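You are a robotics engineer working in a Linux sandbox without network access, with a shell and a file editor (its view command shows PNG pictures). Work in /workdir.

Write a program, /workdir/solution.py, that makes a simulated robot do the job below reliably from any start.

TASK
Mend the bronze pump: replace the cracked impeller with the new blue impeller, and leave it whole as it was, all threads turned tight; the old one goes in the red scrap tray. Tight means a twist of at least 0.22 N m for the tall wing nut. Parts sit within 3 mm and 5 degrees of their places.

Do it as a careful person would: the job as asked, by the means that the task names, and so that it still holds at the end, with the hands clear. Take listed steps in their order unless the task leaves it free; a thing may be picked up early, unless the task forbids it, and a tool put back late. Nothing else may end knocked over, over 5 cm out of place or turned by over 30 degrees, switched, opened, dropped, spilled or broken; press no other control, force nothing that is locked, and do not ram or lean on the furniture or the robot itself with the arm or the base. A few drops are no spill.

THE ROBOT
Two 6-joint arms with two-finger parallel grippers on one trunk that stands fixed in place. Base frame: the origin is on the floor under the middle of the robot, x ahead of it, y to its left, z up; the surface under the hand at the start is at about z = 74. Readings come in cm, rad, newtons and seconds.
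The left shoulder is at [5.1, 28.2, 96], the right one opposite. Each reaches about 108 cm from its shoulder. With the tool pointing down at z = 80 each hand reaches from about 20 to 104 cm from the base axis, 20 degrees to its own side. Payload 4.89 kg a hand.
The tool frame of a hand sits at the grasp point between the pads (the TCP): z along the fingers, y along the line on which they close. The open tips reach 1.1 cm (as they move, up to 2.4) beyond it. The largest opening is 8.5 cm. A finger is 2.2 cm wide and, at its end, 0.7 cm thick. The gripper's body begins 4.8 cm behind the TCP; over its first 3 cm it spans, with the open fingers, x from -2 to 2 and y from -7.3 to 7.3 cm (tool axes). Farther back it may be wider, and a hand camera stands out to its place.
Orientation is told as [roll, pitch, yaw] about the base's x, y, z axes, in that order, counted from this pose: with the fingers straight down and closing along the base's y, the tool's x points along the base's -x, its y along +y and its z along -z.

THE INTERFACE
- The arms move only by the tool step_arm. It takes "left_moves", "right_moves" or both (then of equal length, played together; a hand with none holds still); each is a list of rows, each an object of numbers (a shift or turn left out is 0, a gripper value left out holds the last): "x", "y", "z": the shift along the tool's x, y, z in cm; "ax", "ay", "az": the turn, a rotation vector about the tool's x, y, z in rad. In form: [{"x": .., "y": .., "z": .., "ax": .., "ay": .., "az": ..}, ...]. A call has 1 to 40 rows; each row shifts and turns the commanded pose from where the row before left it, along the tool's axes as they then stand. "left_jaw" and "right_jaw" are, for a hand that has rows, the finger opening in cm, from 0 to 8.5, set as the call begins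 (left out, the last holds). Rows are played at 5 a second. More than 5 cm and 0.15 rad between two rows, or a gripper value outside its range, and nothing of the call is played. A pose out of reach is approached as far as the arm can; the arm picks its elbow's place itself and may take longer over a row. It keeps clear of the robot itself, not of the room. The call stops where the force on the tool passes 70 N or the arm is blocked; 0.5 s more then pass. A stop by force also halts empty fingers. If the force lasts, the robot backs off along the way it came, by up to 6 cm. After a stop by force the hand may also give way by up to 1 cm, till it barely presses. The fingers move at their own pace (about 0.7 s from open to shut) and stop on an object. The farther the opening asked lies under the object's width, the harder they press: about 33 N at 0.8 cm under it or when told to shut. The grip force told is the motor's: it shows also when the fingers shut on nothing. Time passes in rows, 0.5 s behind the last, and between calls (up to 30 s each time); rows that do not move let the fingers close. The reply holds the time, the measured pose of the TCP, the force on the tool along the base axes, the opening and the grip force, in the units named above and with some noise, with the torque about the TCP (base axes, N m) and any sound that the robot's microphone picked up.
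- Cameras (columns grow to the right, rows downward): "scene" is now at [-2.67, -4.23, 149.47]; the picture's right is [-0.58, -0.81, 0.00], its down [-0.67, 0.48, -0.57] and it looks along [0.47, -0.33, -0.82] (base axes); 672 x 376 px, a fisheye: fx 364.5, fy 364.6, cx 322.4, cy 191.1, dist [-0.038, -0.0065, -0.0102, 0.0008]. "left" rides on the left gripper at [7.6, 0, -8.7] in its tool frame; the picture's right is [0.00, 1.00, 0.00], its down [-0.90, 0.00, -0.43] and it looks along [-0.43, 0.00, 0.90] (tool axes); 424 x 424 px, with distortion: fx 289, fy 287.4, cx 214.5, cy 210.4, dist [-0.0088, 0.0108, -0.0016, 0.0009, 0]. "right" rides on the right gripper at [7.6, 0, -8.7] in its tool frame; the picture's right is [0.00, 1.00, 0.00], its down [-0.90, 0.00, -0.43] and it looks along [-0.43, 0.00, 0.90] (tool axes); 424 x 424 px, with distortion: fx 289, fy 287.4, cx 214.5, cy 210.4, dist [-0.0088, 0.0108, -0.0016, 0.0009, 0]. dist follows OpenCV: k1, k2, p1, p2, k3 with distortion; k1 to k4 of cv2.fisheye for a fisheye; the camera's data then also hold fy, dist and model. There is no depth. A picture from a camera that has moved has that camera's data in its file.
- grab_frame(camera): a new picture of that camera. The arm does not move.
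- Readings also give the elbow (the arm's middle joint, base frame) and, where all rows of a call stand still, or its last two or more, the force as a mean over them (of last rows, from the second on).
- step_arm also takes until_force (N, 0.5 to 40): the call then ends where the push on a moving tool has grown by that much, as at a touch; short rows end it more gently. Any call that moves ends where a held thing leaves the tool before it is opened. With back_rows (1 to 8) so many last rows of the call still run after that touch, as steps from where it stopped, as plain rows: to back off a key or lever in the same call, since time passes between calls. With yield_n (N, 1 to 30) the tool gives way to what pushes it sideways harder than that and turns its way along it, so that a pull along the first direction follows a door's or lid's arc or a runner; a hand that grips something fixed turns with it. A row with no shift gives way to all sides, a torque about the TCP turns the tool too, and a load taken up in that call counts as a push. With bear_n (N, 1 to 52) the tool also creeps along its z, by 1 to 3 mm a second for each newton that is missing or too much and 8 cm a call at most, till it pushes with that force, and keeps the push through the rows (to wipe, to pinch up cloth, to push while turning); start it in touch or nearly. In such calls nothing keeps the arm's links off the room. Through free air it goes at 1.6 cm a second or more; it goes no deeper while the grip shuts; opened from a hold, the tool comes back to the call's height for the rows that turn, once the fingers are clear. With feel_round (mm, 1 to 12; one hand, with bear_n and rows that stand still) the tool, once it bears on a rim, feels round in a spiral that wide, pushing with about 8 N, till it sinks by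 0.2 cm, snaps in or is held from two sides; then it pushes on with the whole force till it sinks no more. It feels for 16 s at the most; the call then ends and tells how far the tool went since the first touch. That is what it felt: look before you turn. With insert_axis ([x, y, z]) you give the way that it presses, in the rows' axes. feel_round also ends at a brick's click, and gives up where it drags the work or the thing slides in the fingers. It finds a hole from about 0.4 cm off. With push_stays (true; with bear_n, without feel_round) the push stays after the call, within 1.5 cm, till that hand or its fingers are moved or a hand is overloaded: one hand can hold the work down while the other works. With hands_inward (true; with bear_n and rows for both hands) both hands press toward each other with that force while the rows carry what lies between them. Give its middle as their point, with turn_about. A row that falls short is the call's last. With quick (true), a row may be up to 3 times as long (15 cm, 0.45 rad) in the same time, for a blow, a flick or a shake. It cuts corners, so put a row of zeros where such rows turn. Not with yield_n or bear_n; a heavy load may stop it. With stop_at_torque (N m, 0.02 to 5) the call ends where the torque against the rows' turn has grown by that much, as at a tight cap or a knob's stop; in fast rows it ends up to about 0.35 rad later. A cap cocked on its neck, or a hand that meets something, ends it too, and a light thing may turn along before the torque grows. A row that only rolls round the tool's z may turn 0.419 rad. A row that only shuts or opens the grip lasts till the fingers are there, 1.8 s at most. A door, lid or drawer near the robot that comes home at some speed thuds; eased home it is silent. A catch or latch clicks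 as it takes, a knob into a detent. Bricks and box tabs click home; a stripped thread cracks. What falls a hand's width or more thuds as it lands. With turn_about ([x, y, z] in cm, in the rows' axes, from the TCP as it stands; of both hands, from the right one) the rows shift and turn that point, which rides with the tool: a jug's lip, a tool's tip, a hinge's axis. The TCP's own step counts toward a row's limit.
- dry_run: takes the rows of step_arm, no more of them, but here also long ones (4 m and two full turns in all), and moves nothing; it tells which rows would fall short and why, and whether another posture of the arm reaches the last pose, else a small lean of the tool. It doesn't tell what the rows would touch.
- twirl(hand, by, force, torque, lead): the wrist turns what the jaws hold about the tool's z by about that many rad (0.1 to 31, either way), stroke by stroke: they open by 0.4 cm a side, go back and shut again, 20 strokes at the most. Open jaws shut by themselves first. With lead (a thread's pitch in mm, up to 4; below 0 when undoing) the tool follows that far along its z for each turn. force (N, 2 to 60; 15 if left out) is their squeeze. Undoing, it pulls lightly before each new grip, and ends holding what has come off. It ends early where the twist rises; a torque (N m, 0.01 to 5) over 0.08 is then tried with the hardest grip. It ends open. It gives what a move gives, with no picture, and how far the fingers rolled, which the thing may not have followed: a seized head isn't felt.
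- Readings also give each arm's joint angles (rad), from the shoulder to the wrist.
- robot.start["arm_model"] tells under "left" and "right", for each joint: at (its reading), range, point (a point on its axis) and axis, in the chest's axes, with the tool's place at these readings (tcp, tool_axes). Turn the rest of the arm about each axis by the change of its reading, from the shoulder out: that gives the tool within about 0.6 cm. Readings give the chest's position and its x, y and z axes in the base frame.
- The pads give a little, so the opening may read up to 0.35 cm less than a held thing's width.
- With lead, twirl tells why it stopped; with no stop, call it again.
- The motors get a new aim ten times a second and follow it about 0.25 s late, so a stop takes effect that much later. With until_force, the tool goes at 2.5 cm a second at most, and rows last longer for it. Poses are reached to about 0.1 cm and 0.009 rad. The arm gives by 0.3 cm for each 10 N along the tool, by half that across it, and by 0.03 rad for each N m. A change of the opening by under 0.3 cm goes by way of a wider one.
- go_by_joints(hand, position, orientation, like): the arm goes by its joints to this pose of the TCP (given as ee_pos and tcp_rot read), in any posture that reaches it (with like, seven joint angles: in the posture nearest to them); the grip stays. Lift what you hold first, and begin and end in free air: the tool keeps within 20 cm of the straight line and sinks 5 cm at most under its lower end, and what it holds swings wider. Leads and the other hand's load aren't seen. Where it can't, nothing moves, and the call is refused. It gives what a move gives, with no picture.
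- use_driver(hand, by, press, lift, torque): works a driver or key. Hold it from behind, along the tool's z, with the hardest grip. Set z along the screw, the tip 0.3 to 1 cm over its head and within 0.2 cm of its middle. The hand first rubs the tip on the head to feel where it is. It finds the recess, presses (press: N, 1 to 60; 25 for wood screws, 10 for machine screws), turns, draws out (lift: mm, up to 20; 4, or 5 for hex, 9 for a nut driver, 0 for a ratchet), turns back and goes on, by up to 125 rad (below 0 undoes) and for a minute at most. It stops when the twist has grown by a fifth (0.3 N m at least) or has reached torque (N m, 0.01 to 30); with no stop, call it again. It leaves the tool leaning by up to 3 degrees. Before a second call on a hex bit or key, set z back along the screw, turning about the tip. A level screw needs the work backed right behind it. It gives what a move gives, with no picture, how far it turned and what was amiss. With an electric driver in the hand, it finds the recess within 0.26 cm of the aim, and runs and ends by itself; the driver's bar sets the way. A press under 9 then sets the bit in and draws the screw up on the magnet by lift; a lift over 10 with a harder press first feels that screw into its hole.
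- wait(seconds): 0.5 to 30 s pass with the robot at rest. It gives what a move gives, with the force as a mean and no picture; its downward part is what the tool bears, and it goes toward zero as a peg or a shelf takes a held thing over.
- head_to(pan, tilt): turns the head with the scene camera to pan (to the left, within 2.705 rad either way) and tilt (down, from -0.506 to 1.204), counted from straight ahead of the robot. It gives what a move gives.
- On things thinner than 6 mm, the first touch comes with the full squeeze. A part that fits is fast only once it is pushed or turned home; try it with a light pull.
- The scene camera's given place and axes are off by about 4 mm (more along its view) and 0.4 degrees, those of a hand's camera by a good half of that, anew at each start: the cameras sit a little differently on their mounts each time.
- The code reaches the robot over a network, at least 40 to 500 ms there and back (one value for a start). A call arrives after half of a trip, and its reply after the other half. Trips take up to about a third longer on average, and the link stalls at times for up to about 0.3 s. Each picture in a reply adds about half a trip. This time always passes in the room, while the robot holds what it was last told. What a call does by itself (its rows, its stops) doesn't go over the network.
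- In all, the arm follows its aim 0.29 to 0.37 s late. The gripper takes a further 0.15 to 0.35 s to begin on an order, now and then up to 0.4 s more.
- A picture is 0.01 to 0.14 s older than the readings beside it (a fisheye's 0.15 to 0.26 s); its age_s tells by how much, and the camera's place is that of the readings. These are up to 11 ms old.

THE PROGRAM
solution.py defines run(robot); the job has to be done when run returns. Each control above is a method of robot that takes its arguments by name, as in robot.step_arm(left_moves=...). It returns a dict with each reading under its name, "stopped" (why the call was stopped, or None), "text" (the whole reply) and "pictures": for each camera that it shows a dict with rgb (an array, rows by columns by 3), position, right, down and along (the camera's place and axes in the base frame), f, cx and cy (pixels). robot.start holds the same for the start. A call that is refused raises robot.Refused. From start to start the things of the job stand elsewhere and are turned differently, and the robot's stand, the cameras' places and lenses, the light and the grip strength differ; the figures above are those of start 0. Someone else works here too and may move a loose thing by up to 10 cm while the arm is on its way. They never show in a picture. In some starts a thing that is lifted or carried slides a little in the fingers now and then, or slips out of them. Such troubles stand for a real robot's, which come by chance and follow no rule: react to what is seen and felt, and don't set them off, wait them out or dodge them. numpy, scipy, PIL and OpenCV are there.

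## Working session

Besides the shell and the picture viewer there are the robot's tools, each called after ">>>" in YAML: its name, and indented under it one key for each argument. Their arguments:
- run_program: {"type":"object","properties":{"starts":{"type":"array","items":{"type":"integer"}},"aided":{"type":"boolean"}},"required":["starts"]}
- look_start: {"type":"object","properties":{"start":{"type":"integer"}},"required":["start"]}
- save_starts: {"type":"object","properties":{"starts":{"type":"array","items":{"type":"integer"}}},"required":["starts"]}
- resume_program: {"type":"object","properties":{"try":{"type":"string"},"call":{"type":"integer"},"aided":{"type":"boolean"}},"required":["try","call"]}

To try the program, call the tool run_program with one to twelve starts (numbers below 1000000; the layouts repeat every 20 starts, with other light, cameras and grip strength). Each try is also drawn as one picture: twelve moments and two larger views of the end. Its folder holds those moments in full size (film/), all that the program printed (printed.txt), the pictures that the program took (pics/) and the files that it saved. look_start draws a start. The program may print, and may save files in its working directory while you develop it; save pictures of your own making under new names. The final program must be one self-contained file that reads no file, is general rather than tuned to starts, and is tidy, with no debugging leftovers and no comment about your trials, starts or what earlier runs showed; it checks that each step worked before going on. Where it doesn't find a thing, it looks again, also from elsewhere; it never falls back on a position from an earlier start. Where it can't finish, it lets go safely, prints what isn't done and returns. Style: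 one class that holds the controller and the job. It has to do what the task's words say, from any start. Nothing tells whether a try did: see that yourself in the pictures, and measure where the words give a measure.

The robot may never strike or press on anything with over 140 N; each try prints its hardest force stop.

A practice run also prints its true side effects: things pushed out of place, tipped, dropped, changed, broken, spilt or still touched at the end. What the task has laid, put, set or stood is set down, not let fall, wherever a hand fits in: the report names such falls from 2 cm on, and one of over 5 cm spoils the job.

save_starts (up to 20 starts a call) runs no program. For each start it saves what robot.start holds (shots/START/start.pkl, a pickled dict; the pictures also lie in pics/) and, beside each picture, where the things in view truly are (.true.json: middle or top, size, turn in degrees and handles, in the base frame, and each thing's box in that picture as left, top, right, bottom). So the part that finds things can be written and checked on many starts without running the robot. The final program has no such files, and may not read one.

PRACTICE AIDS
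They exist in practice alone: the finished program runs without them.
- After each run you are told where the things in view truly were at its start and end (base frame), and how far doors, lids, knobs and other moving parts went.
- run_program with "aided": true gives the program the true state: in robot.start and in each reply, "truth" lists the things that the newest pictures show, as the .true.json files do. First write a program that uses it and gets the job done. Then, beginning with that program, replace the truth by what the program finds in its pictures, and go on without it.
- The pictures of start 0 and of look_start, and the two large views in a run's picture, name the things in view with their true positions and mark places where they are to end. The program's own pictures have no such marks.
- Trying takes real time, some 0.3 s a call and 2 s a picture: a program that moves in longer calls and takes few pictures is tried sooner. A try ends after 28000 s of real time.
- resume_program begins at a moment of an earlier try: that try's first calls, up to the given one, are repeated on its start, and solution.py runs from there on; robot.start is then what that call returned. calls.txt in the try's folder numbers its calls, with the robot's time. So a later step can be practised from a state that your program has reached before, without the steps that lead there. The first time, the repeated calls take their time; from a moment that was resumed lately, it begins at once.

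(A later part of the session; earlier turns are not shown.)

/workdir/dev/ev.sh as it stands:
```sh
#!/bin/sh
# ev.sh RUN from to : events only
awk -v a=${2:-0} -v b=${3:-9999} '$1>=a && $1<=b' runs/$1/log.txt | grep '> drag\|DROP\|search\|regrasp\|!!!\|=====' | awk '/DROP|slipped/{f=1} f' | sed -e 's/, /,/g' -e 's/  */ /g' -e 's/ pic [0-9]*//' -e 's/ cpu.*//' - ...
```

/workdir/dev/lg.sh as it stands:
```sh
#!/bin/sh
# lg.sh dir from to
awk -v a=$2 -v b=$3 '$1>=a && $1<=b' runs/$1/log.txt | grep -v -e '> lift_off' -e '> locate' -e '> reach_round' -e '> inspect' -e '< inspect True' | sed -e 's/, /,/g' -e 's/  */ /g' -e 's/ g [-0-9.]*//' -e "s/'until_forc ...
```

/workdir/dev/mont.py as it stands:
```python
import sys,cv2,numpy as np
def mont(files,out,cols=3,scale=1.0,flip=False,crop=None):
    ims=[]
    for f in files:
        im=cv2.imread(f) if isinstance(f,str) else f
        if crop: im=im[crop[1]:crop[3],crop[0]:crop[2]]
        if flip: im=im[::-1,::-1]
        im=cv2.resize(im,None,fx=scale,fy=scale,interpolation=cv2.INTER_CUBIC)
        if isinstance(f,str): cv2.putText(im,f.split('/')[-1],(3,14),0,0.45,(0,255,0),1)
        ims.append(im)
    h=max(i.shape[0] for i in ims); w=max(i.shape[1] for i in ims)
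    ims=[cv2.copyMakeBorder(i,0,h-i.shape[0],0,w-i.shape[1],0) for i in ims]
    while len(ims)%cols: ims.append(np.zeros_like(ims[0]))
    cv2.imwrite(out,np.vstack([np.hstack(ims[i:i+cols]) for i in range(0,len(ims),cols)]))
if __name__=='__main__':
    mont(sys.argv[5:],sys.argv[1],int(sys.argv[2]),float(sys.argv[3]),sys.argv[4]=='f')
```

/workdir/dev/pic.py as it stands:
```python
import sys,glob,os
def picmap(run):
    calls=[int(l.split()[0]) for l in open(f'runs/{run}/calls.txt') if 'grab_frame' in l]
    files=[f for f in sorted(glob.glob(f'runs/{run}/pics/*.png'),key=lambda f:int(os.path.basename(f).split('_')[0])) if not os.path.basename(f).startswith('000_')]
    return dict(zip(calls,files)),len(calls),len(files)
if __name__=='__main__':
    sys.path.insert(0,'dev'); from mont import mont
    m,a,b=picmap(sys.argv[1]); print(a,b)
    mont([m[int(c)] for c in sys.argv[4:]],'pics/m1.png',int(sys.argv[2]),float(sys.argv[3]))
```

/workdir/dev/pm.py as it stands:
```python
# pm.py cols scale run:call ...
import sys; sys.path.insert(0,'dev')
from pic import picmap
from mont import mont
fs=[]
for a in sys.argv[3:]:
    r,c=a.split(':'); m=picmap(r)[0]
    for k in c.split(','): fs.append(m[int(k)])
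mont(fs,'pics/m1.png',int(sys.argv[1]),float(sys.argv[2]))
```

>>> run_program:
  starts: [5,6,12,14,3,9,21,30]
  aided: true

```text
start 5: the program ran to its end; ended at 1171 s after 416 calls; force stops 0; side effects: none; picture: runs/022_start5/film.png
truly, at the start (base frame, cm): blue impeller middle [64.8, -1.7, 75.8], turned -176.0 degrees; brass cover middle [56.7, 14.0, 81.5], turned -90.0 degrees; tall wing nut middle [56.7, 18.6, 82.5], turned -90.0 degrees; tall wing nut middle [56.7, 9.4, 82.5], turned -90.0 degrees; red scrap tray top [57.7, -13.5, 74.4], turned -90.0 degrees; red scrap tray middle [57.7, -13.5, 75.6], turned -90.0 degrees; bronze pump body middle [56.7, 14.0, 78.0], turned -90.0 degrees; blue towel middle [57.7, -32.8, 75.5], its own corners [[59.5, -26.0, 74.2], [62.7, -33.8, 74.1], [56.1, -41.6, 74.1], [45.4, -35.2, 74.1]], 27% lying open; leaflet middle [85.2, 25.9, 87.3], turned -84.0 degrees
truly, at the end (base frame, cm): blue impeller middle [56.7, 14.0, 80.0], turned -150.0 degrees; brass cover middle [56.7, 13.9, 81.5], turned -91.0 degrees; tall wing nut middle [56.7, 18.5, 82.5], turned -31.0 degrees; tall wing nut middle [56.7, 9.3, 82.5], turned -30.0 degrees; cracked impeller middle [58.0, -13.5, 76.2], turned -90.0 degrees; red scrap tray top [57.7, -13.5, 74.4], turned -90.0 degrees
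While trying to take off the first wing nut: the first wing nut was let fall for practice
While trying to take off the second wing nut: the second wing nut was let fall for practice
While trying to take off the cover: the cover was let fall for practice
While trying to fit the new impeller: the new impeller was let fall for practice
While trying to put the cover back: the cover was let fall for practice
While trying to screw on the first wing nut: the first wing nut was let fall for practice
The first wing nut holds a twist of 0.40 N m.
The second wing nut holds a twist of 0.37 N m.
The pump is mended.
t 1170.9 calls 416 cpu 256

start 6: the program ran to its end; ended at 1323 s after 429 calls; force stops 0; side effects: none; picture: runs/022_start6/film.png
truly, at the start (base frame, cm): blue impeller middle [77.8, -16.1, 75.8], turned 22.0 degrees; brass cover middle [71.7, -1.0, 81.5], turned -90.0 degrees; tall wing nut middle [71.7, 3.6, 82.5], turned -90.0 degrees; red scrap tray top [72.7, -28.5, 74.4], turned -90.0 degrees; blue towel middle [72.7, -47.8, 75.5], its own corners [[74.5, -41.0, 74.2], [77.7, -48.8, 74.1], [71.1, -56.6, 74.1], [60.4, -50.2, 74.1]], 27% lying open; red scrap tray middle [72.7, -28.5, 75.6], turned -90.0 degrees; bronze pump body middle [71.7, -1.0, 78.0], turned -90.0 degrees; red wiper middle [79.0, -70.8, 75.5], its own corners [[73.2, -61.5, 74.1], [73.8, -70.7, 74.1], [85.8, -75.0, 74.1], [80.8, -64.1, 74.3]], 27% lying open
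truly, at the end (base frame, cm): brass cover middle [71.7, -0.9, 81.5], turned -90.0 degrees; tall wing nut middle [71.8, 3.6, 82.5], turned -26.0 degrees; tall wing nut middle [71.8, -5.6, 82.5], turned -31.0 degrees; cracked impeller middle [71.7, -30.4, 76.2], turned 72.0 degrees; red scrap tray top [72.7, -28.5, 74.4], turned -90.0 degrees
While trying to take off the first wing nut: the first wing nut was let fall for practice
While trying to put the old impeller in the scrap tray: the old impeller was let fall for practice
While trying to put the cover back: the cover was let fall for practice
While trying to screw on the first wing nut: the first wing nut was let fall for practice
While trying to screw on the second wing nut: the second wing nut was let fall for practice
The first wing nut holds a twist of 0.39 N m.
The second wing nut holds a twist of 0.38 N m.
The pump is mended.
t 1322.6 calls 429 cpu 271

start 12: the program ran to its end; ended at 1103 s after 292 calls; force stops 0; side effects: none; picture: runs/022_start12/film.png
truly, at the start (base frame, cm): blue impeller middle [44.9, 4.9, 75.8], turned 139.0 degrees; brass cover middle [61.7, 9.0, 81.5], turned -90.0 degrees; tall wing nut middle [61.7, 13.6, 82.5], turned -90.0 degrees; tall wing nut middle [61.7, 4.4, 82.5], turned -90.0 degrees; red scrap tray top [66.2, -11.0, 74.4], turned 43.0 degrees; red scrap tray middle [66.2, -11.0, 75.6], turned 43.0 degrees; blue towel middle [62.7, -37.8, 75.5], its own corners [[64.5, -31.0, 74.2], [67.7, -38.8, 74.1], [61.1, -46.6, 74.1], [50.4, -40.2, 74.1]], 27% lying open; bronze pump body middle [61.7, 9.0, 78.0], turned -90.0 degrees; leaflet middle [88.4, 4.4, 87.3], turned -86.0 degrees
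truly, at the end (base frame, cm): blue impeller middle [44.9, 4.9, 75.8], turned 139.0 degrees; brass cover middle [61.7, 9.0, 81.5], turned -90.0 degrees; tall wing nut middle [59.7, 22.0, 75.4], turned 90.0 degrees; tall wing nut middle [55.1, -4.7, 74.6], turned 80.0 degrees; red scrap tray top [66.2, -11.0, 74.4], turned 43.0 degrees
While trying to take off the first wing nut: the first wing nut was let fall for practice
While trying to take off the second wing nut: the second wing nut was let fall for practice
While trying to take off the second wing nut: the fingers missed the second wing nut
While trying to take off the second wing nut: there is no free place for the second wing nut
While trying to set it down: there is no free place for the second wing nut
While trying to take off the second wing nut: there is no free place for the second wing nut
While trying to set it down: there is no free place for the second wing nut
While trying to take off the second wing nut: there is no free place for the second wing nut
While trying to set it down: there is no free place for the second wing nut
While trying to take off the second wing nut: there is no free place for the second wing nut
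While trying to set it down: there is no free place for the second wing nut
While trying to take off the second wing nut: there is no free place for the second wing nut
While trying to set it down: there is no free place for the second wing nut
Not done: take off the second wing nut; take off the cover; put the old impeller in the scrap tray; fit the new impeller; put the cover back; screw on the first wing nut; screw on the second wing nut; tighten the first wing nut; tighten the second wing nut
t 1103.3 calls 292 cpu 522

start 14: the program ran to its end; ended at 1758 s after 556 calls; force stops 0; side effects: ip worn was dropped, not set down; picture: runs/022_start14/film.png
truly, at the start (base frame, cm): blue impeller middle [50.5, 16.0, 75.8], turned 24.0 degrees; brass cover middle [61.7, 19.0, 81.5], turned -90.0 degrees; tall wing nut middle [61.7, 23.6, 82.5], turned -90.0 degrees; tall wing nut middle [61.7, 14.4, 82.5], turned -90.0 degrees; red scrap tray top [62.7, -8.5, 74.4], turned -90.0 degrees; red scrap tray middle [62.7, -8.5, 75.6], turned -90.0 degrees; blue towel middle [62.7, -27.8, 75.5], its own corners [[64.5, -21.0, 74.2], [67.7, -28.8, 74.1], [61.1, -36.6, 74.1], [50.4, -30.2, 74.1]], 27% lying open; bronze pump body middle [61.7, 19.0, 78.0], turned -90.0 degrees
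truly, at the end (base frame, cm): brass cover middle [61.6, 19.0, 81.5], turned -90.0 degrees; tall wing nut middle [61.7, 23.6, 82.5], turned -27.0 degrees; tall wing nut middle [61.7, 14.4, 82.5], turned 151.0 degrees; cracked impeller middle [61.3, -10.0, 76.2], turned 56.0 degrees; red scrap tray top [62.7, -8.5, 74.4], turned -90.0 degrees
While trying to take off the first wing nut: the first wing nut was let fall for practice
While trying to take off the second wing nut: the second wing nut was let fall for practice
While trying to take off the cover: the cover was let fall for practice
While trying to put the old impeller in the scrap tray: the old impeller was let fall for practice
While trying to fit the new impeller: the new impeller was let fall for practice
While trying to put the cover back: the cover was let fall for practice
While trying to screw on the first wing nut: the first wing nut was let fall for practice
While trying to screw on the second wing nut: the second wing nut was let fall for practice
The first wing nut holds a twist of 0.38 N m.
The second wing nut holds a twist of 0.42 N m.
The pump is mended.
t 1758.0 calls 556 cpu 402

start 3: the program ran to its end; ended at 1482 s after 468 calls; force stops 0; side effects: none; picture: runs/022_start3/film.png
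truly, at the start (base frame, cm): blue impeller middle [68.2, -5.8, 75.8], turned -75.0 degrees; brass cover middle [71.7, 9.0, 81.5], turned -90.0 degrees; tall wing nut middle [71.7, 13.6, 82.5], turned -90.0 degrees; tall wing nut middle [71.7, 4.4, 82.5], turned -90.0 degrees; red scrap tray top [72.7, -18.5, 74.4], turned -90.0 degrees; blue towel middle [72.7, -37.8, 75.5], its own corners [[74.5, -31.0, 74.2], [77.7, -38.8, 74.1], [71.1, -46.6, 74.1], [60.4, -40.2, 74.1]], 27% lying open; red scrap tray middle [72.7, -18.5, 75.6], turned -90.0 degrees; bronze pump body middle [71.7, 9.0, 78.0], turned -90.0 degrees; red wiper middle [79.0, -60.8, 75.5], its own corners [[73.2, -51.5, 74.1], [73.8, -60.7, 74.1], [85.8, -65.0, 74.1], [80.8, -54.1, 74.3]], 27% lying open
truly, at the end (base frame, cm): brass cover middle [71.7, 9.2, 81.5], turned -90.0 degrees; tall wing nut middle [71.7, 13.7, 82.5], turned -27.0 degrees; tall wing nut middle [71.7, 4.5, 82.5], turned -33.0 degrees; cracked impeller middle [72.7, -18.6, 76.2], turned -90.0 degrees; red scrap tray top [72.7, -18.5, 74.4], turned -90.0 degrees
While trying to take off the first wing nut: the first wing nut was let fall for practice
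While trying to take off the cover: the cover was let fall for practice
While trying to fit the new impeller: the new impeller was let fall for practice
While trying to fit the new impeller: the new impeller slipped out of the fingers
While trying to put the cover back: the cover was let fall for practice
While trying to screw on the first wing nut: the first wing nut was let fall for practice
While trying to screw on the first wing nut: the fingers missed the first wing nut
The first wing nut holds a twist of 0.37 N m.
The second wing nut holds a twist of 0.46 N m.
The pump is mended.
t 1481.4 calls 468 cpu 290

start 9: the program ran to its end; ended at 5584 s after 965 calls; force stops 0; side effects: none; picture: runs/022_start9/film.png
truly, at the start (base frame, cm): blue impeller middle [51.0, -6.6, 75.8], turned 136.0 degrees; brass cover middle [71.7, 4.0, 81.5], turned -90.0 degrees; tall wing nut middle [71.7, 8.6, 82.5], turned -90.0 degrees; tall wing nut middle [71.7, -0.6, 82.5], turned -90.0 degrees; red scrap tray top [76.0, -14.6, 74.4], turned 34.0 degrees; bronze pump body middle [71.7, 4.0, 78.0], turned -90.0 degrees; red scrap tray middle [76.0, -14.6, 75.6], turned 34.0 degrees; blue towel middle [72.7, -42.8, 75.5], its own corners [[74.5, -36.0, 74.2], [77.7, -43.8, 74.1], [71.1, -51.6, 74.1], [60.4, -45.2, 74.1]], 27% lying open
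truly, at the end (base frame, cm): blue impeller middle [71.7, 4.1, 80.0], turned 150.0 degrees; brass cover middle [71.7, 4.0, 81.5], turned -90.0 degrees; tall wing nut middle [71.7, 8.6, 82.5], turned -7.0 degrees; tall wing nut middle [65.9, -1.7, 75.8], turned -119.0 degrees; cracked impeller middle [76.1, -14.5, 76.2], turned 84.0 degrees; red scrap tray top [76.0, -14.6, 74.4], turned 34.0 degrees
While trying to take off the first wing nut: the first wing nut was let fall for practice
While trying to take off the second wing nut: the second wing nut was let fall for practice
While trying to take off the second wing nut: the fingers missed the second wing nut
While trying to take off the cover: the cover was let fall for practice
While trying to put the old impeller in the scrap tray: the old impeller was let fall for practice
While trying to fit the new impeller: the new impeller was let fall for practice
While trying to screw on the second wing nut: the fingers missed the second wing nut
While trying to screw on the second wing nut: the second wing nut was let fall for practice
While trying to screw on the second wing nut: the second wing nut is not found
While trying to screw on the second wing nut: the second wing nut is not found
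While trying to screw on the second wing nut: the second wing nut is not found
While trying to screw on the second wing nut: the second wing nut is no longer between the fingers
While trying to screw on the second wing nut: the second wing nut is not found
Not done: screw on the second wing nut; tighten the first wing nut; tighten the second wing nut
t 5584.3 calls 965 cpu 3539

start 21: the program ran to its end; ended at 2525 s after 655 calls; force stops 0; side effects: none; picture: runs/022_start21/film.png
truly, at the start (base frame, cm): blue impeller middle [50.9, -7.5, 75.8], turned -139.0 degrees; brass cover middle [61.7, 14.0, 81.5], turned -90.0 degrees; tall wing nut middle [61.7, 18.6, 82.5], turned -90.0 degrees; tall wing nut middle [61.7, 9.4, 82.5], turned -90.0 degrees; red scrap tray top [62.7, -13.5, 74.4], turned -90.0 degrees; bronze pump body middle [61.7, 14.0, 78.0], turned -90.0 degrees; blue towel middle [62.7, -32.8, 75.5], its own corners [[64.5, -26.0, 74.2], [67.7, -33.8, 74.1], [61.1, -41.6, 74.1], [50.4, -35.2, 74.1]], 27% lying open; red scrap tray middle [62.7, -13.5, 75.6], turned -90.0 degrees; leaflet middle [91.7, 2.6, 87.3], turned -91.0 degrees; red wiper middle [69.0, -55.8, 75.5], its own corners [[63.2, -46.5, 74.1], [63.8, -55.7, 74.1], [75.8, -60.0, 74.1], [70.8, -49.1, 74.3]], 27% lying open
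truly, at the end (base frame, cm): blue impeller middle [57.6, 5.6, 76.6], turned -145.0 degrees; brass cover middle [46.8, 10.0, 74.9], turned -71.0 degrees; tall wing nut middle [59.6, -2.0, 75.4], turned -90.0 degrees; cracked impeller middle [62.9, -13.5, 76.2], turned -79.0 degrees; red scrap tray top [62.7, -13.6, 74.4], turned -90.0 degrees
While trying to take off the first wing nut: the first wing nut was let fall for practice
While trying to take off the second wing nut: the second wing nut was let fall for practice
While trying to take off the second wing nut: the second wing nut slipped out of the fingers
While trying to take off the second wing nut: the second wing nut slipped out of the fingers
While trying to take off the second wing nut: the fingers missed the second wing nut
While trying to take off the second wing nut: the second wing nut slipped out of the fingers
While trying to take off the cover: the cover was let fall for practice
While trying to put the old impeller in the scrap tray: the old impeller was let fall for practice
While trying to fit the new impeller: the new impeller was let fall for practice
While trying to fit the new impeller: the new impeller is not found
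While trying to fit the new impeller: the new impeller is not found
While trying to fit the new impeller: the new impeller is not found
While trying to fit the new impeller: the new impeller is not found
While trying to fit the new impeller: the new impeller is not found
While trying to fit the new impeller: the new impeller is not found
Not done: fit the new impeller; put the cover back; screw on the first wing nut; screw on the second wing nut; tighten the first wing nut; tighten the second wing nut
t 2525.3 calls 655 cpu 915

start 30: the program ran to its end; ended at 2512 s after 578 calls; force stops 0; side effects: ip worn was dropped, not set down; picture: runs/022_start30/film.png
truly, at the start (base frame, cm): blue impeller middle [66.5, -1.2, 75.8], turned -44.0 degrees; brass cover middle [66.7, 14.0, 81.5], turned -90.0 degrees; tall wing nut middle [66.7, 18.6, 82.5], turned -90.0 degrees; tall wing nut middle [66.7, 9.4, 82.5], turned -90.0 degrees; red scrap tray top [67.7, -13.5, 74.4], turned -90.0 degrees; red scrap tray middle [67.7, -13.5, 75.6], turned -90.0 degrees; bronze pump body middle [66.7, 14.0, 78.0], turned -90.0 degrees; blue towel middle [67.7, -32.8, 75.5], its own corners [[69.5, -26.0, 74.2], [72.7, -33.8, 74.1], [66.1, -41.6, 74.1], [55.4, -35.2, 74.1]], 27% lying open; leaflet middle [95.5, 24.2, 87.3], turned -91.0 degrees
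truly, at the end (base frame, cm): blue impeller middle [66.7, -1.2, 75.8], turned -36.0 degrees; brass cover middle [49.8, 8.0, 74.9], turned -91.0 degrees; tall wing nut middle [57.7, 1.0, 75.4], turned -90.0 degrees; cracked impeller middle [67.7, -5.1, 76.8], turned -110.0 degrees; red scrap tray top [67.7, -13.7, 74.4], turned -90.0 degrees
While trying to take off the first wing nut: the first wing nut was let fall for practice
While trying to take off the second wing nut: the second wing nut was let fall for practice
While trying to take off the second wing nut: the fingers missed the second wing nut
While trying to take off the second wing nut: the fingers missed the second wing nut
While trying to take off the second wing nut: the fingers missed the second wing nut
While trying to take off the second wing nut: the fingers missed the second wing nut
While trying to take off the cover: the cover was let fall for practice
While trying to put the old impeller in the scrap tray: the old impeller was let fall for practice
While trying to put the old impeller in the scrap tray: the old impeller is not found
While trying to put the old impeller in the scrap tray: the old impeller is not found
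While trying to put the old impeller in the scrap tray: the old impeller is not found
While trying to put the old impeller in the scrap tray: the old impeller is not found
While trying to put the old impeller in the scrap tray: the old impeller is not found
While trying to put the old impeller in the scrap tray: the old impeller is not found
Not done: put the old impeller in the scrap tray; fit the new impeller; put the cover back; screw on the first wing nut; screw on the second wing nut; tighten the first wing nut; tighten the second wing nut
t 2511.7 calls 578 cpu 1249
```

```bash
cd /workdir; for s in 12 21 30; do echo "--- $s"; dev/ev.sh 022_start$s 0 9999 160 | sed 's/ err [^ ]* yaw [^ ]*//' | awk '/not found/{n++} n<1' | grep -v '=====' | tail -28 | cut -c1-130; done
```

```text
--- 12
 82 275.6 regrasp first nut width 3.55 [64.171,24.991,76.404,0.0,0.88,-0.95] tilt 1.73 -> 0.0
 158 464.4 DROP second nut [61.085,3.587,83.29]
 159 465.6 !!!!! the second nut was let fall for practice
 165 480.1 search second nut 0.26 [63.333,-0.674,74.891] tilt 99.1/99 true [64.8,-0.7,74.6] -87.0
 169 516.8 search second nut 0.55 [63.365,-0.677,74.891] tilt 99.1/99 true [64.8,-0.7,74.6] -87.0
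 169 516.8 regrasp second nut width 2.83 [64.767,-0.645,76.583,0.0,0.0,-1.548] tilt 1.73 -> 1.73
 187 578.2 regrasp second nut width 3.55 [53.046,-5.103,76.508,0.0,-0.8,0.06] tilt 1.73 -> 0.0
 194 590.5 !!!!! the fingers missed the second nut
 200 604.8 search second nut 0.41 [56.363,-4.961,74.891] tilt 99.1/99 true [55.0,-4.8,74.6] 81.0
 204 641.3 search second nut 0.51 [56.345,-4.871,75.337] tilt 110.3/99 true [55.0,-4.8,74.6] 81.0
 204 641.3 regrasp second nut width 3.55 [54.341,-4.65,76.427,0.0,0.0,-0.16] tilt 1.925 -> 1.925
 211 677.5 !!!!! there is no free place for the second nut
 219 709.2 search second nut 0.41 [56.351,-5.003,74.891] tilt 99.1/99 true [55.0,-4.8,74.6] 81.0
 223 745.7 search second nut 0.48 [56.339,-4.914,75.267] tilt 109.9/99 true [55.0,-4.8,74.6] 81.0
 223 745.7 regrasp second nut width 3.55 [54.332,-4.673,76.37,0.0,0.0,-0.169] tilt 1.918 -> 1.918
 230 779.5 !!!!! there is no free place for the second nut
 238 808.9 search second nut 0.42 [56.375,-4.555,74.891] tilt 99.1/99 true [55.0,-4.7,74.6] 80.0
 242 845.4 search second nut 0.47 [56.396,-4.806,75.245] tilt 109.6/99 true [55.0,-4.7,74.6] 80.0
 242 845.4 regrasp second nut width 3.55 [54.389,-4.528,76.361,0.0,0.0,-0.186] tilt 1.912 -> 1.912
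 249 881.8 !!!!! there is no free place for the second nut
 257 911.8 search second nut 0.41 [56.419,-4.497,74.891] tilt 99.1/99 true [55.1,-4.7,74.6] 81.0
 261 948.2 search second nut 0.49 [56.401,-4.789,75.367] tilt 111.3/99 true [55.1,-4.7,74.6] 81.0
 261 948.2 regrasp second nut width 3.55 [54.407,-4.587,76.423,0.0,0.0,-0.152] tilt 1.942 -> 1.942
 268 981.3 !!!!! there is no free place for the second nut
 276 1010.4 search second nut 0.42 [56.433,-4.871,74.891] tilt 99.1/99 true [55.1,-4.7,74.6] 80.0
 280 1046.9 search second nut 0.48 [56.416,-4.766,75.343] tilt 110.9/99 true [55.1,-4.7,74.6] 80.0
 280 1046.9 regrasp second nut width 3.55 [54.417,-4.564,76.412,0.0,0.0,-0.151] tilt 1.936 -> 1.936
 287 1074.7 !!!!! there is no free place for the second nut
--- 21
 303 1092.6 search cover 0.86 [52.28,10.438,74.099] tilt 0.0/0 true [52.3,10.5,74.9] -71.0
 307 1103.5 search cover 0.86 [52.283,10.472,74.099] tilt 0.0/0 true [52.3,10.5,74.9] -71.0
 330 1149.2 DROP old impeller [61.889,11.335,83.319]
 331 1150.8 !!!!! the old impeller was let fall for practice
 339 1168.5 search old impeller 0.42 [62.204,10.768,80.699] tilt 0.0/0 true [62.2,10.8,82.4] -79.0
 343 1186.9 search old impeller 0.49 [62.222,10.775,80.699] tilt 0.0/0 true [62.2,10.8,82.4] -79.0
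 343 1186.9 search old impeller 0.1 [66.244,9.689,77.304] tilt 90.0/0 true [62.2,10.8,82.4] -79.0
 347 1224.6 search old impeller 0.15 [67.581,19.298,76.676] tilt 92.3/0 true [62.2,10.8,82.4] -79.0
 351 1247.6 search old impeller 0.16 [56.522,16.565,77.304] tilt 90.0/0 true [62.2,10.8,82.4] -79.0
 355 1269.0 search old impeller 0.17 [60.115,21.951,77.304] tilt 90.0/0 true [62.2,10.8,82.4] -79.0
 359 1288.4 search old impeller 0.12 [55.576,8.33,76.315]
 363 1310.7 search old impeller 0.09 [58.077,18.975,77.304]
 367 1332.2 search old impeller 0.05 [48.434,-6.165,76.504]
 371 1359.7 search old impeller 0.13 [66.527,18.005,77.304] tilt 90.0/0 true [62.2,10.8,82.4] -79.0
 375 1391.4 search old impeller 0.11 [68.194,12.149,77.304] tilt 90.0/0 true [62.2,10.8,82.4] -79.0
 398 1449.9 DROP new impeller [57.184,4.988,83.249]
 399 1451.5 !!!!! the new impeller was let fall for practice
 405 1464.6 search new impeller 0.6 [57.661,6.191,74.866] tilt 21.7/22 true [57.6,5.6,76.6] -145.0
 409 1484.9 search new impeller 0.32 [57.88,5.816,74.531] tilt 9.7/22 true [57.6,5.6,76.6] -145.0
 409 1484.9 search new impeller 0.0 None
 413 1507.3 search new impeller 0.1 [58.489,8.08,80.699] tilt 0.0/22 true [57.6,5.6,76.6] -145.0
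 417 1520.6 search new impeller 0.0 None
 421 1529.8 search new impeller 0.0 None
 425 1539.0 search new impeller 0.23 [61.766,-32.133,76.504] tilt 90.0/22 true [57.6,5.6,76.6] -145.0
 429 1561.2 search new impeller 0.0 None
 433 1570.6 search new impeller 0.14 [53.493,-33.977,76.504] tilt 90.0/22 true [57.6,5.6,76.6] -145.0
 437 1595.3 search new impeller 0.1 [59.074,14.025,83.104] tilt 90.0/22 true [57.6,5.6,76.6] -145.0
 441 1620.4 search new impeller 0.26 [69.034,-27.171,76.504] tilt 90.0/22 true [57.6,5.6,76.6] -145.0
--- 30
 191 797.8 regrasp second nut width 3.55 [60.681,6.543,76.985,0.173,0.0,-0.676] tilt 1.502 -> 1.502
 198 836.6 !!!!! the fingers missed the second nut
 204 849.8 search second nut 0.31 [59.029,7.891,74.912] tilt 77.3/87 true [60.1,7.0,74.9] -126.0
 208 887.1 search second nut 0.43 [59.014,7.905,75.01] tilt 86.8/87 true [60.1,7.0,74.9] -126.0
 209 887.1 regrasp second nut width 3.55 [61.031,5.842,77.116,0.25,0.704,-0.485] tilt 1.514 -> 0.0
 216 924.7 !!!!! the fingers missed the second nut
 222 939.2 search second nut 0.38 [58.091,6.723,74.974] tilt 99.1/99 true [59.1,5.7,74.6] -131.0
 226 976.3 search second nut 0.49 [58.078,6.688,74.974] tilt 99.1/99 true [59.1,5.7,74.6] -131.0
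 226 976.3 > drag second nut
 235 1017.6 search second nut 0.38 [58.086,6.688,74.974] tilt 99.1/99 true [59.1,5.7,74.6] -131.0
 239 1054.9 search second nut 0.51 [58.083,6.693,74.974] tilt 99.1/99 true [59.1,5.7,74.6] -131.0
 239 1054.9 regrasp second nut width 1.55 [57.864,6.887,76.709,0.0,0.0,-0.724] tilt 1.73 -> 1.73
 258 1102.8 regrasp second nut width 3.55 [57.503,2.426,76.517,0.0,0.88,-0.81] tilt 1.728 -> 0.0
 299 1176.5 DROP cover [52.576,9.079,83.272]
 300 1177.9 !!!!! the cover was let fall for practice
 306 1190.3 search cover 0.8 [51.898,8.967,74.131] tilt 0.0/0 true [51.9,9.0,74.9] -91.0
 310 1200.7 search cover 0.87 [51.922,8.994,74.131] tilt 0.0/0 true [51.9,9.0,74.9] -91.0
 333 1242.3 DROP old impeller [67.609,-3.96,83.291]
 334 1243.8 !!!!! the old impeller was let fall for practice
 342 1258.3 search old impeller 0.15 [65.109,-3.987,76.536] tilt 90.0/32 true [67.7,-5.1,76.8] -110.0
 346 1284.8 search old impeller 0.15 [72.591,9.183,77.508] tilt 90.7/32 true [67.7,-5.1,76.8] -110.0
 350 1306.9 search old impeller 0.21 [68.557,-3.062,77.493] tilt 135.2/32 true [67.7,-5.1,76.8] -110.0
 354 1328.1 search old impeller 0.13 [65.098,18.62,77.336] tilt 90.0/32 true [67.7,-5.1,76.8] -110.0
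 358 1345.7 search old impeller 0.15 [67.579,-5.667,76.536] tilt 90.0/32 true [67.7,-5.1,76.8] -110.0
 362 1365.3 search old impeller 0.14 [62.585,17.813,77.336]
 366 1386.5 search old impeller 0.04 [66.836,-30.463,77.493] tilt 135.2/32 true [67.7,-5.1,76.8] -110.0
 370 1411.5 search old impeller 0.14 [69.943,22.026,77.336] tilt 90.0/32 true [67.7,-5.1,76.8] -110.0
 374 1443.1 search old impeller 0.22 [69.33,-8.255,76.685] tilt 100.8/32 true [67.7,-5.1,76.8] -110.0
```

```bash
cd /workdir && dev/ev.sh 022_start9 0 9999 160 | sed 's/ err [^ ]* yaw [^ ]*//' | awk '/screw on the second/{f=1} f' | head -18 | cut -c1-130; dev/ev.sh 022_start30 140 200 160 | sed 's/ err [^ ]* yaw [^ ]*//'| cut -c1-130;  dev/ev.sh 022_start21 140 290 160 | sed 's/ err [^ ]* yaw [^ ]*//'| cut -c1-130; python3 dev/pm.py 4 0.9 022_start21:405,407,409,343 022_start30:340,342,206,208 022_start12:191,202,204,200
```

```text
 462 1518.7 ===== screw on the second nut
 469 1534.2 !!!!! the fingers missed the second nut
 475 1550.5 search second nut 0.29 [62.057,-8.83,74.039] tilt 0.0/0 true [62.5,-8.9,75.4] -90.0
 479 1587.6 search second nut 0.45 [62.53,-8.829,74.039] tilt 0.0/0 true [62.5,-8.9,75.4] -90.0
 486 1620.4 DROP second nut [68.57,-3.241,82.909]
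 487 1621.9 !!!!! the second nut was let fall for practice
 493 1636.9 search second nut 0.16 [64.882,-1.061,74.712] tilt 57.3/90 true [65.9,-1.7,75.8] -119.0
 497 1667.1 search second nut 0.16 [64.974,-0.971,74.882] tilt 99.1/90 true [65.9,-1.7,75.8] -119.0
 497 1667.1 search second nut 0.0 [74.167,-22.914,75.22] tilt 77.3/90 true [65.9,-1.7,75.8] -119.0
 501 1713.7 search second nut 0.1 [68.065,0.82,81.139] tilt 0.0/90 true [65.9,-1.7,75.8] -119.0
 505 1746.3 search second nut 0.21 [67.071,8.411,75.562] tilt 64.2/0 true [71.7,8.6,82.5] -7.0
 509 1780.3 search second nut 0.19 [67.856,12.369,75.682] tilt 99.1/0 true [71.7,8.6,82.5] -7.0
 509 1780.3 search second nut 0.16 [64.068,-0.512,74.762] tilt 64.2/90 true [65.9,-1.7,75.8] -119.0
 513 1819.7 search second nut 0.2 [64.653,0.078,74.762] tilt 64.2/90 true [65.9,-1.7,75.8] -119.0
 517 1850.1 search second nut 0.07 [76.448,5.543,75.512] tilt 57.3/0 true [71.7,8.6,82.5] -7.0
 521 1887.7 search second nut 0.06 [71.345,-36.012,74.882] tilt 99.1/90 true [65.9,-1.7,75.8] -119.0
 525 1918.7 search second nut 0.25 [67.827,5.224,74.839] tilt 0.0/0 true [71.7,8.6,82.5] -7.0
 529 1954.6 search second nut 0.15 [67.074,5.195,75.62] tilt 77.3/0 true [71.7,8.6,82.5] -7.0
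 153 490.2 DROP second nut [61.756,2.468,83.37]
 154 491.7 !!!!! the second nut was let fall for practice
 160 505.6 search second nut 0.25 [60.372,3.507,74.942] tilt 99.1/99 true [60.4,5.0,74.6] 0.0
 164 543.8 search second nut 0.42 [60.423,3.556,74.942] tilt 99.1/99 true [60.4,5.0,74.6] 0.0
 164 543.8 regrasp second nut width 3.55 [60.423,5.029,76.437,0.0,0.0,1.571] tilt 1.73 -> 1.73
 183 612.9 regrasp second nut width 3.55 [61.797,-1.77,76.479,0.0,0.88,-1.623] tilt 1.737 -> 0.0
 192 639.6 !!!!! the second nut slipped out of the fingers
 198 654.2 search second nut 0.37 [60.748,-5.167,74.942] tilt 99.1/99 true [61.9,-5.9,74.6] 52.0
 202 692.1 search second nut 0.48 [60.769,-5.085,74.927] tilt 99.3/99 true [61.9,-5.9,74.6] 52.0
 202 692.1 regrasp second nut width 1.55 [60.54,-4.904,76.661,0.0,0.0,-0.655] tilt 1.733 -> 1.733
 211 734.5 !!!!! the second nut slipped out of the fingers
 217 749.2 search second nut 0.44 [59.15,4.372,74.942] tilt 99.1/99 true [57.8,4.0,74.6] 108.0
 221 787.4 search second nut 0.47 [59.172,4.415,74.942] tilt 99.1/99 true [57.8,4.0,74.6] 108.0
 222 787.4 regrasp second nut width 3.55 [56.351,3.418,76.743,0.0,-0.8,0.34] tilt 1.73 -> 0.0
 227 824.1 !!!!! the fingers missed the second nut
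 233 840.6 search second nut 0.46 [59.202,4.641,74.942] tilt 99.1/99 true [57.8,4.3,74.6] 104.0
 237 878.6 search second nut 0.49 [59.215,4.632,74.942] tilt 99.1/99 true [57.8,4.3,74.6] 104.0
 237 878.6 regrasp second nut width 2.83 [57.864,4.258,76.634,0.0,0.0,-1.301] tilt 1.73 -> 1.73
 247 926.7 !!!!! the second nut slipped out of the fingers
 253 940.6 search second nut 0.5 [60.041,0.374,74.942] tilt 99.1/99 true [59.7,-0.9,74.6] 165.0
 257 978.5 search second nut 0.56 [60.125,0.369,74.942] tilt 99.1/99 true [59.7,-0.9,74.6] 165.0
 258 978.5 regrasp second nut width 3.55 [59.345,-2.676,76.483,0.0,0.88,-1.822] tilt 1.73 -> 0.0
 288 1061.6 ===== take off the coverTraceback (most recent call last):
  File "/workdir/dev/pm.py", line 8, in <module>
    for k in c.split(','): fs.append(m[int(k)])
                                     ~^^^^^^^^
KeyError: 191
```

View /workdir/pics/m1.png

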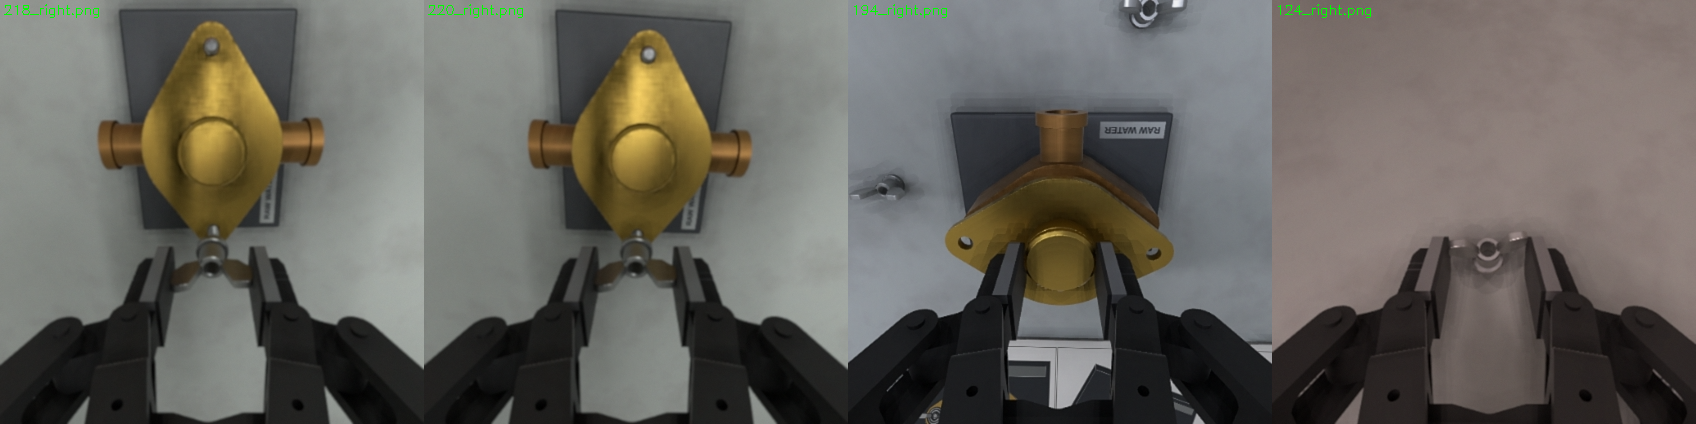

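```bash
cd /workdir && sed -i 's/fs.append(m\[int(k)\])/fs.append(m[max(j for j in m if j<=int(k))])/' dev/pm.py && python3 dev/pm.py 4 0.9 022_start21:405,407,409,343 022_start30:340,342 022_start9:491,493,495,497 022_start12:202,204; dev/lg.sh 022_start12 187 194 150; dev/lg.sh 022_start21 222 228 150; dev/lg.sh 022_start9 462 470 150; dev/lg.sh 022_start30 191 198 150; dev/lg.sh 022_start30 226 232 150
```

```text
 187 578.2 regrasp second wing nut width 3.55 [53.046,-5.103,76.508,0.0,-0.8,0.06] tilt 1.73 -> 0.0
 188 581.8 play 13 4.8 [50.81,-5.27,78.6,0.0,-0.805,0.066] F [0.1,-0.6,-0.7] Mz 0.04 w 4.8 
 189 584.2 play 9 {uf: 4} [53.11,-5.08,76.43,-0.002,-0.803,0.058] F [0.0,0.6,0.4] Mz 0.03 w 4.8 
 190 584.2 q second wing nut 0.41 [55.732,-4.905,74.891] pic 190 err [-0.4,0.09,0.06] yaw 2.1 tilt 99.1/99
 191 585.5 play 2 [52.72,-5.17,76.56,0.007,-0.798,0.07] F [0.0,-0.3,-0.7] Mz -0.03 w 4.8 
 192 587.4 play 11 {uf: 2} [52.73,-5.18,76.27,0.005,-0.796,0.07] F [-0.1,-0.5,0.3] Mz -0.01 w 4.8 SR 6 touch
 193 588.4 play 2 [52.57,-5.2,76.5,0.007,-0.796,0.07] F [1.0,-0.3,-0.7] Mz 0.02 w 4.8 
 194 590.5 play 4 2.7 [52.57,-5.2,76.5,0.007,-0.796,0.07] F [0.9,-0.1,0.1] Mz -0.01 w 2.69 
 194 590.5 !!!!! the fingers missed the second wing nut
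 194 590.5 > recover
 222 787.4 regrasp second wing nut width 3.55 [56.351,3.418,76.743,0.0,-0.8,0.34] tilt 1.73 -> 0.0
 223 816.9 play 23 4.8 [54.33,2.7,78.82,0.004,-0.803,0.33] F [-0.8,-0.4,0.3] Mz 0.0 w 4.78 
 224 819.7 play 9 {uf: 4} [56.14,3.36,76.9,0.004,-0.803,0.339] F [0.0,-0.3,1.1] Mz 0.01 w 4.82 SR 9 touch
 225 819.7 q second wing nut 0.41 [59.146,4.442,74.942] pic 225 err [0.0,-0.05,0.11] yaw 1.9 tilt 99.1/99
 226 821.7 play 2 [56.13,3.37,77.09,0.002,-0.803,0.339] F [0.4,0.4,-0.2] Mz 0.0 w 4.82 
 227 824.1 play 4 2.7 [56.13,3.37,77.1,0.002,-0.803,0.339] F [0.9,-0.2,-0.3] Mz 0.04 w 2.72 
 227 824.1 !!!!! the fingers missed the second wing nut
 227 824.1 > recover
 228 826.2 play 4 4.02 [56.13,3.37,77.09,0.002,-0.803,0.339] F [0.4,-0.1,-0.4] Mz 0.01 w 4.03 
 462 1518.7 play 3 [71.6,8.7,89.29,0.0,0.0,-0.122] F [0.5,-0.3,0.1] Mz -0.01 w 4.85 
 462 1518.7 ===== screw on the second wing nut
 462 1518.7 > start_thread second wing nut
 462 1518.7 > pick second wing nut
 463 1522.0 play 12 4.8 [62.53,-9.06,83.01,0.0,-0.002,0.002] F [0.2,-0.3,-0.8] Mz 0.0 w 4.85 
 464 1522.0 q second wing nut 0.28 [62.555,-8.85,74.039] pic 464 err [0.06,0.05,0.09] yaw 87.6 tilt 0.0/0
 465 1527.4 play 19 4.8 [62.54,-8.67,81.02,0.002,-0.002,1.529] F [-0.4,0.4,0.2] Mz 0.02 w 4.85 
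 466 1530.1 play 9 {uf: 4} [62.5,-8.83,77.84,0.002,-0.002,1.529] F [0.2,0.1,0.8] Mz -0.02 w 4.85 
 467 1530.1 q second wing nut 0.18 [62.493,-8.755,74.039] pic 467 err [-0.01,0.15,0.09] yaw 76.9 tilt 0.0/0
 468 1532.2 play 4 [62.52,-8.74,77.94,0.002,-0.002,1.344] F [-0.7,0.8,-0.1] Mz 0.04 w 4.85 
 469 1534.2 play 4 2.7 [62.52,-8.74,77.95,0.002,-0.002,1.344] F [-0.3,0.2,0.3] Mz 0.01 w 2.72 
 469 1534.2 !!!!! the fingers missed the second wing nut
 469 1534.2 > recover
 470 1536.3 play 4 4.02 [62.52,-8.74,77.95,0.002,-0.002,1.344] F [-0.6,-0.8,0.5] Mz 0.03 w 4.05 
 191 797.8 q scrap tray 0.0 [67.521,-14.354,74.131] pic 191 err [-0.18,-0.85,0.13] yaw -15.9 tilt 0.0/0
 191 797.8 q new impeller 0.76 [66.58,-1.276,74.131] pic 191 err [0.08,-0.08,0.13] yaw -0.6 tilt 0.0/0
 191 797.8 search second wing nut 0.42 [59.24,8.173,75.028] pic 191 err [0.05,0.04,0.23] yaw -1.7 tilt 86.0/87
 191 797.8 regrasp second wing nut width 3.55 [60.681,6.543,76.985,0.173,0.0,-0.676] tilt 1.502 -> 1.502
 192 826.6 play 6 4.8 [60.2,6.02,79.94,0.171,-0.002,-0.679] F [-0.6,-0.5,1.0] Mz 0.02 w 4.84 
 193 829.2 play 9 {uf: 4} [60.81,6.56,76.98,0.171,-0.002,-0.679] F [-0.5,-0.8,1.2] Mz 0.02 w 4.84 
 194 829.2 q second wing nut 0.61 [59.235,8.129,75.028] pic 194 err [0.06,0.02,0.23] yaw -0.7 tilt 86.0/87
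 195 830.9 play 2 [60.68,6.51,76.97,0.173,0.005,-0.651] F [-0.2,-0.9,0.6] Mz 0.0 w 4.84 
 196 833.2 play 11 {uf: 2} [60.66,6.52,76.63,0.174,0.005,-0.651] F [0.1,0.3,-0.5] Mz 0.03 w 4.84 SR 7 touch
 197 834.4 play 2 [60.72,6.42,76.83,0.173,0.005,-0.651] F [-1.5,0.6,0.3] Mz 0.03 w 4.84 
 198 836.6 play 4 2.7 [60.79,6.42,77.17,0.171,0.002,-0.658] F [1.7,-1.1,5.0] Mz -0.03 w 2.77 
 198 836.6 !!!!! the fingers missed the second wing nut
 198 836.6 > recover
 226 976.3 q scrap tray 0.0 [68.101,-13.117,74.131] pic 226 err [0.4,0.38,0.13] yaw -4.3 tilt 0.0/0
 226 976.3 q new impeller 0.77 [66.616,-1.317,74.131] pic 226 err [0.12,-0.12,0.13] yaw -1.0 tilt 0.0/0
 226 976.3 search second wing nut 0.49 [58.078,6.688,74.974] pic 226 err [0.05,0.04,0.14] yaw -0.3 tilt 99.1/99
 226 976.3 > drag second wing nut
 227 999.0 play 9 0 [59.03,5.8,81.35,-0.005,0.0,-0.002] F [-0.3,0.3,0.9] Mz 0.0 w 0.0 
 228 1002.0 play 11 {uf: 2} [59.19,5.73,78.37,0.002,0.005,-0.002] F [0.2,-0.7,-0.2] Mz 0.04 w 0.0 
 229 1004.8 play 18 {uf: 2} [59.16,5.72,77.9,0.002,0.005,-0.002] F [-1.0,0.4,-0.1] Mz -0.01 w 0.0 SR 10 touch
 230 1008.2 play 13 {uf: 12} [56.24,2.38,77.9,0.002,0.005,-0.002] F [-0.3,-0.2,-0.3] Mz -0.04 w 0.0 
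 231 1009.6 play 3 [56.13,2.34,81.87,-0.001,-0.005,-0.002] F [0.9,0.1,0.1] Mz -0.01 w 0.0 
 231 1009.6 > hunt second wing nut 
 232 1013.2 play 13 8.5 [53.29,9.96,95.24,0.0,0.007,-0.594] F [-0.5,-0.3,-0.3] Mz 0.01 w 8.5 
```

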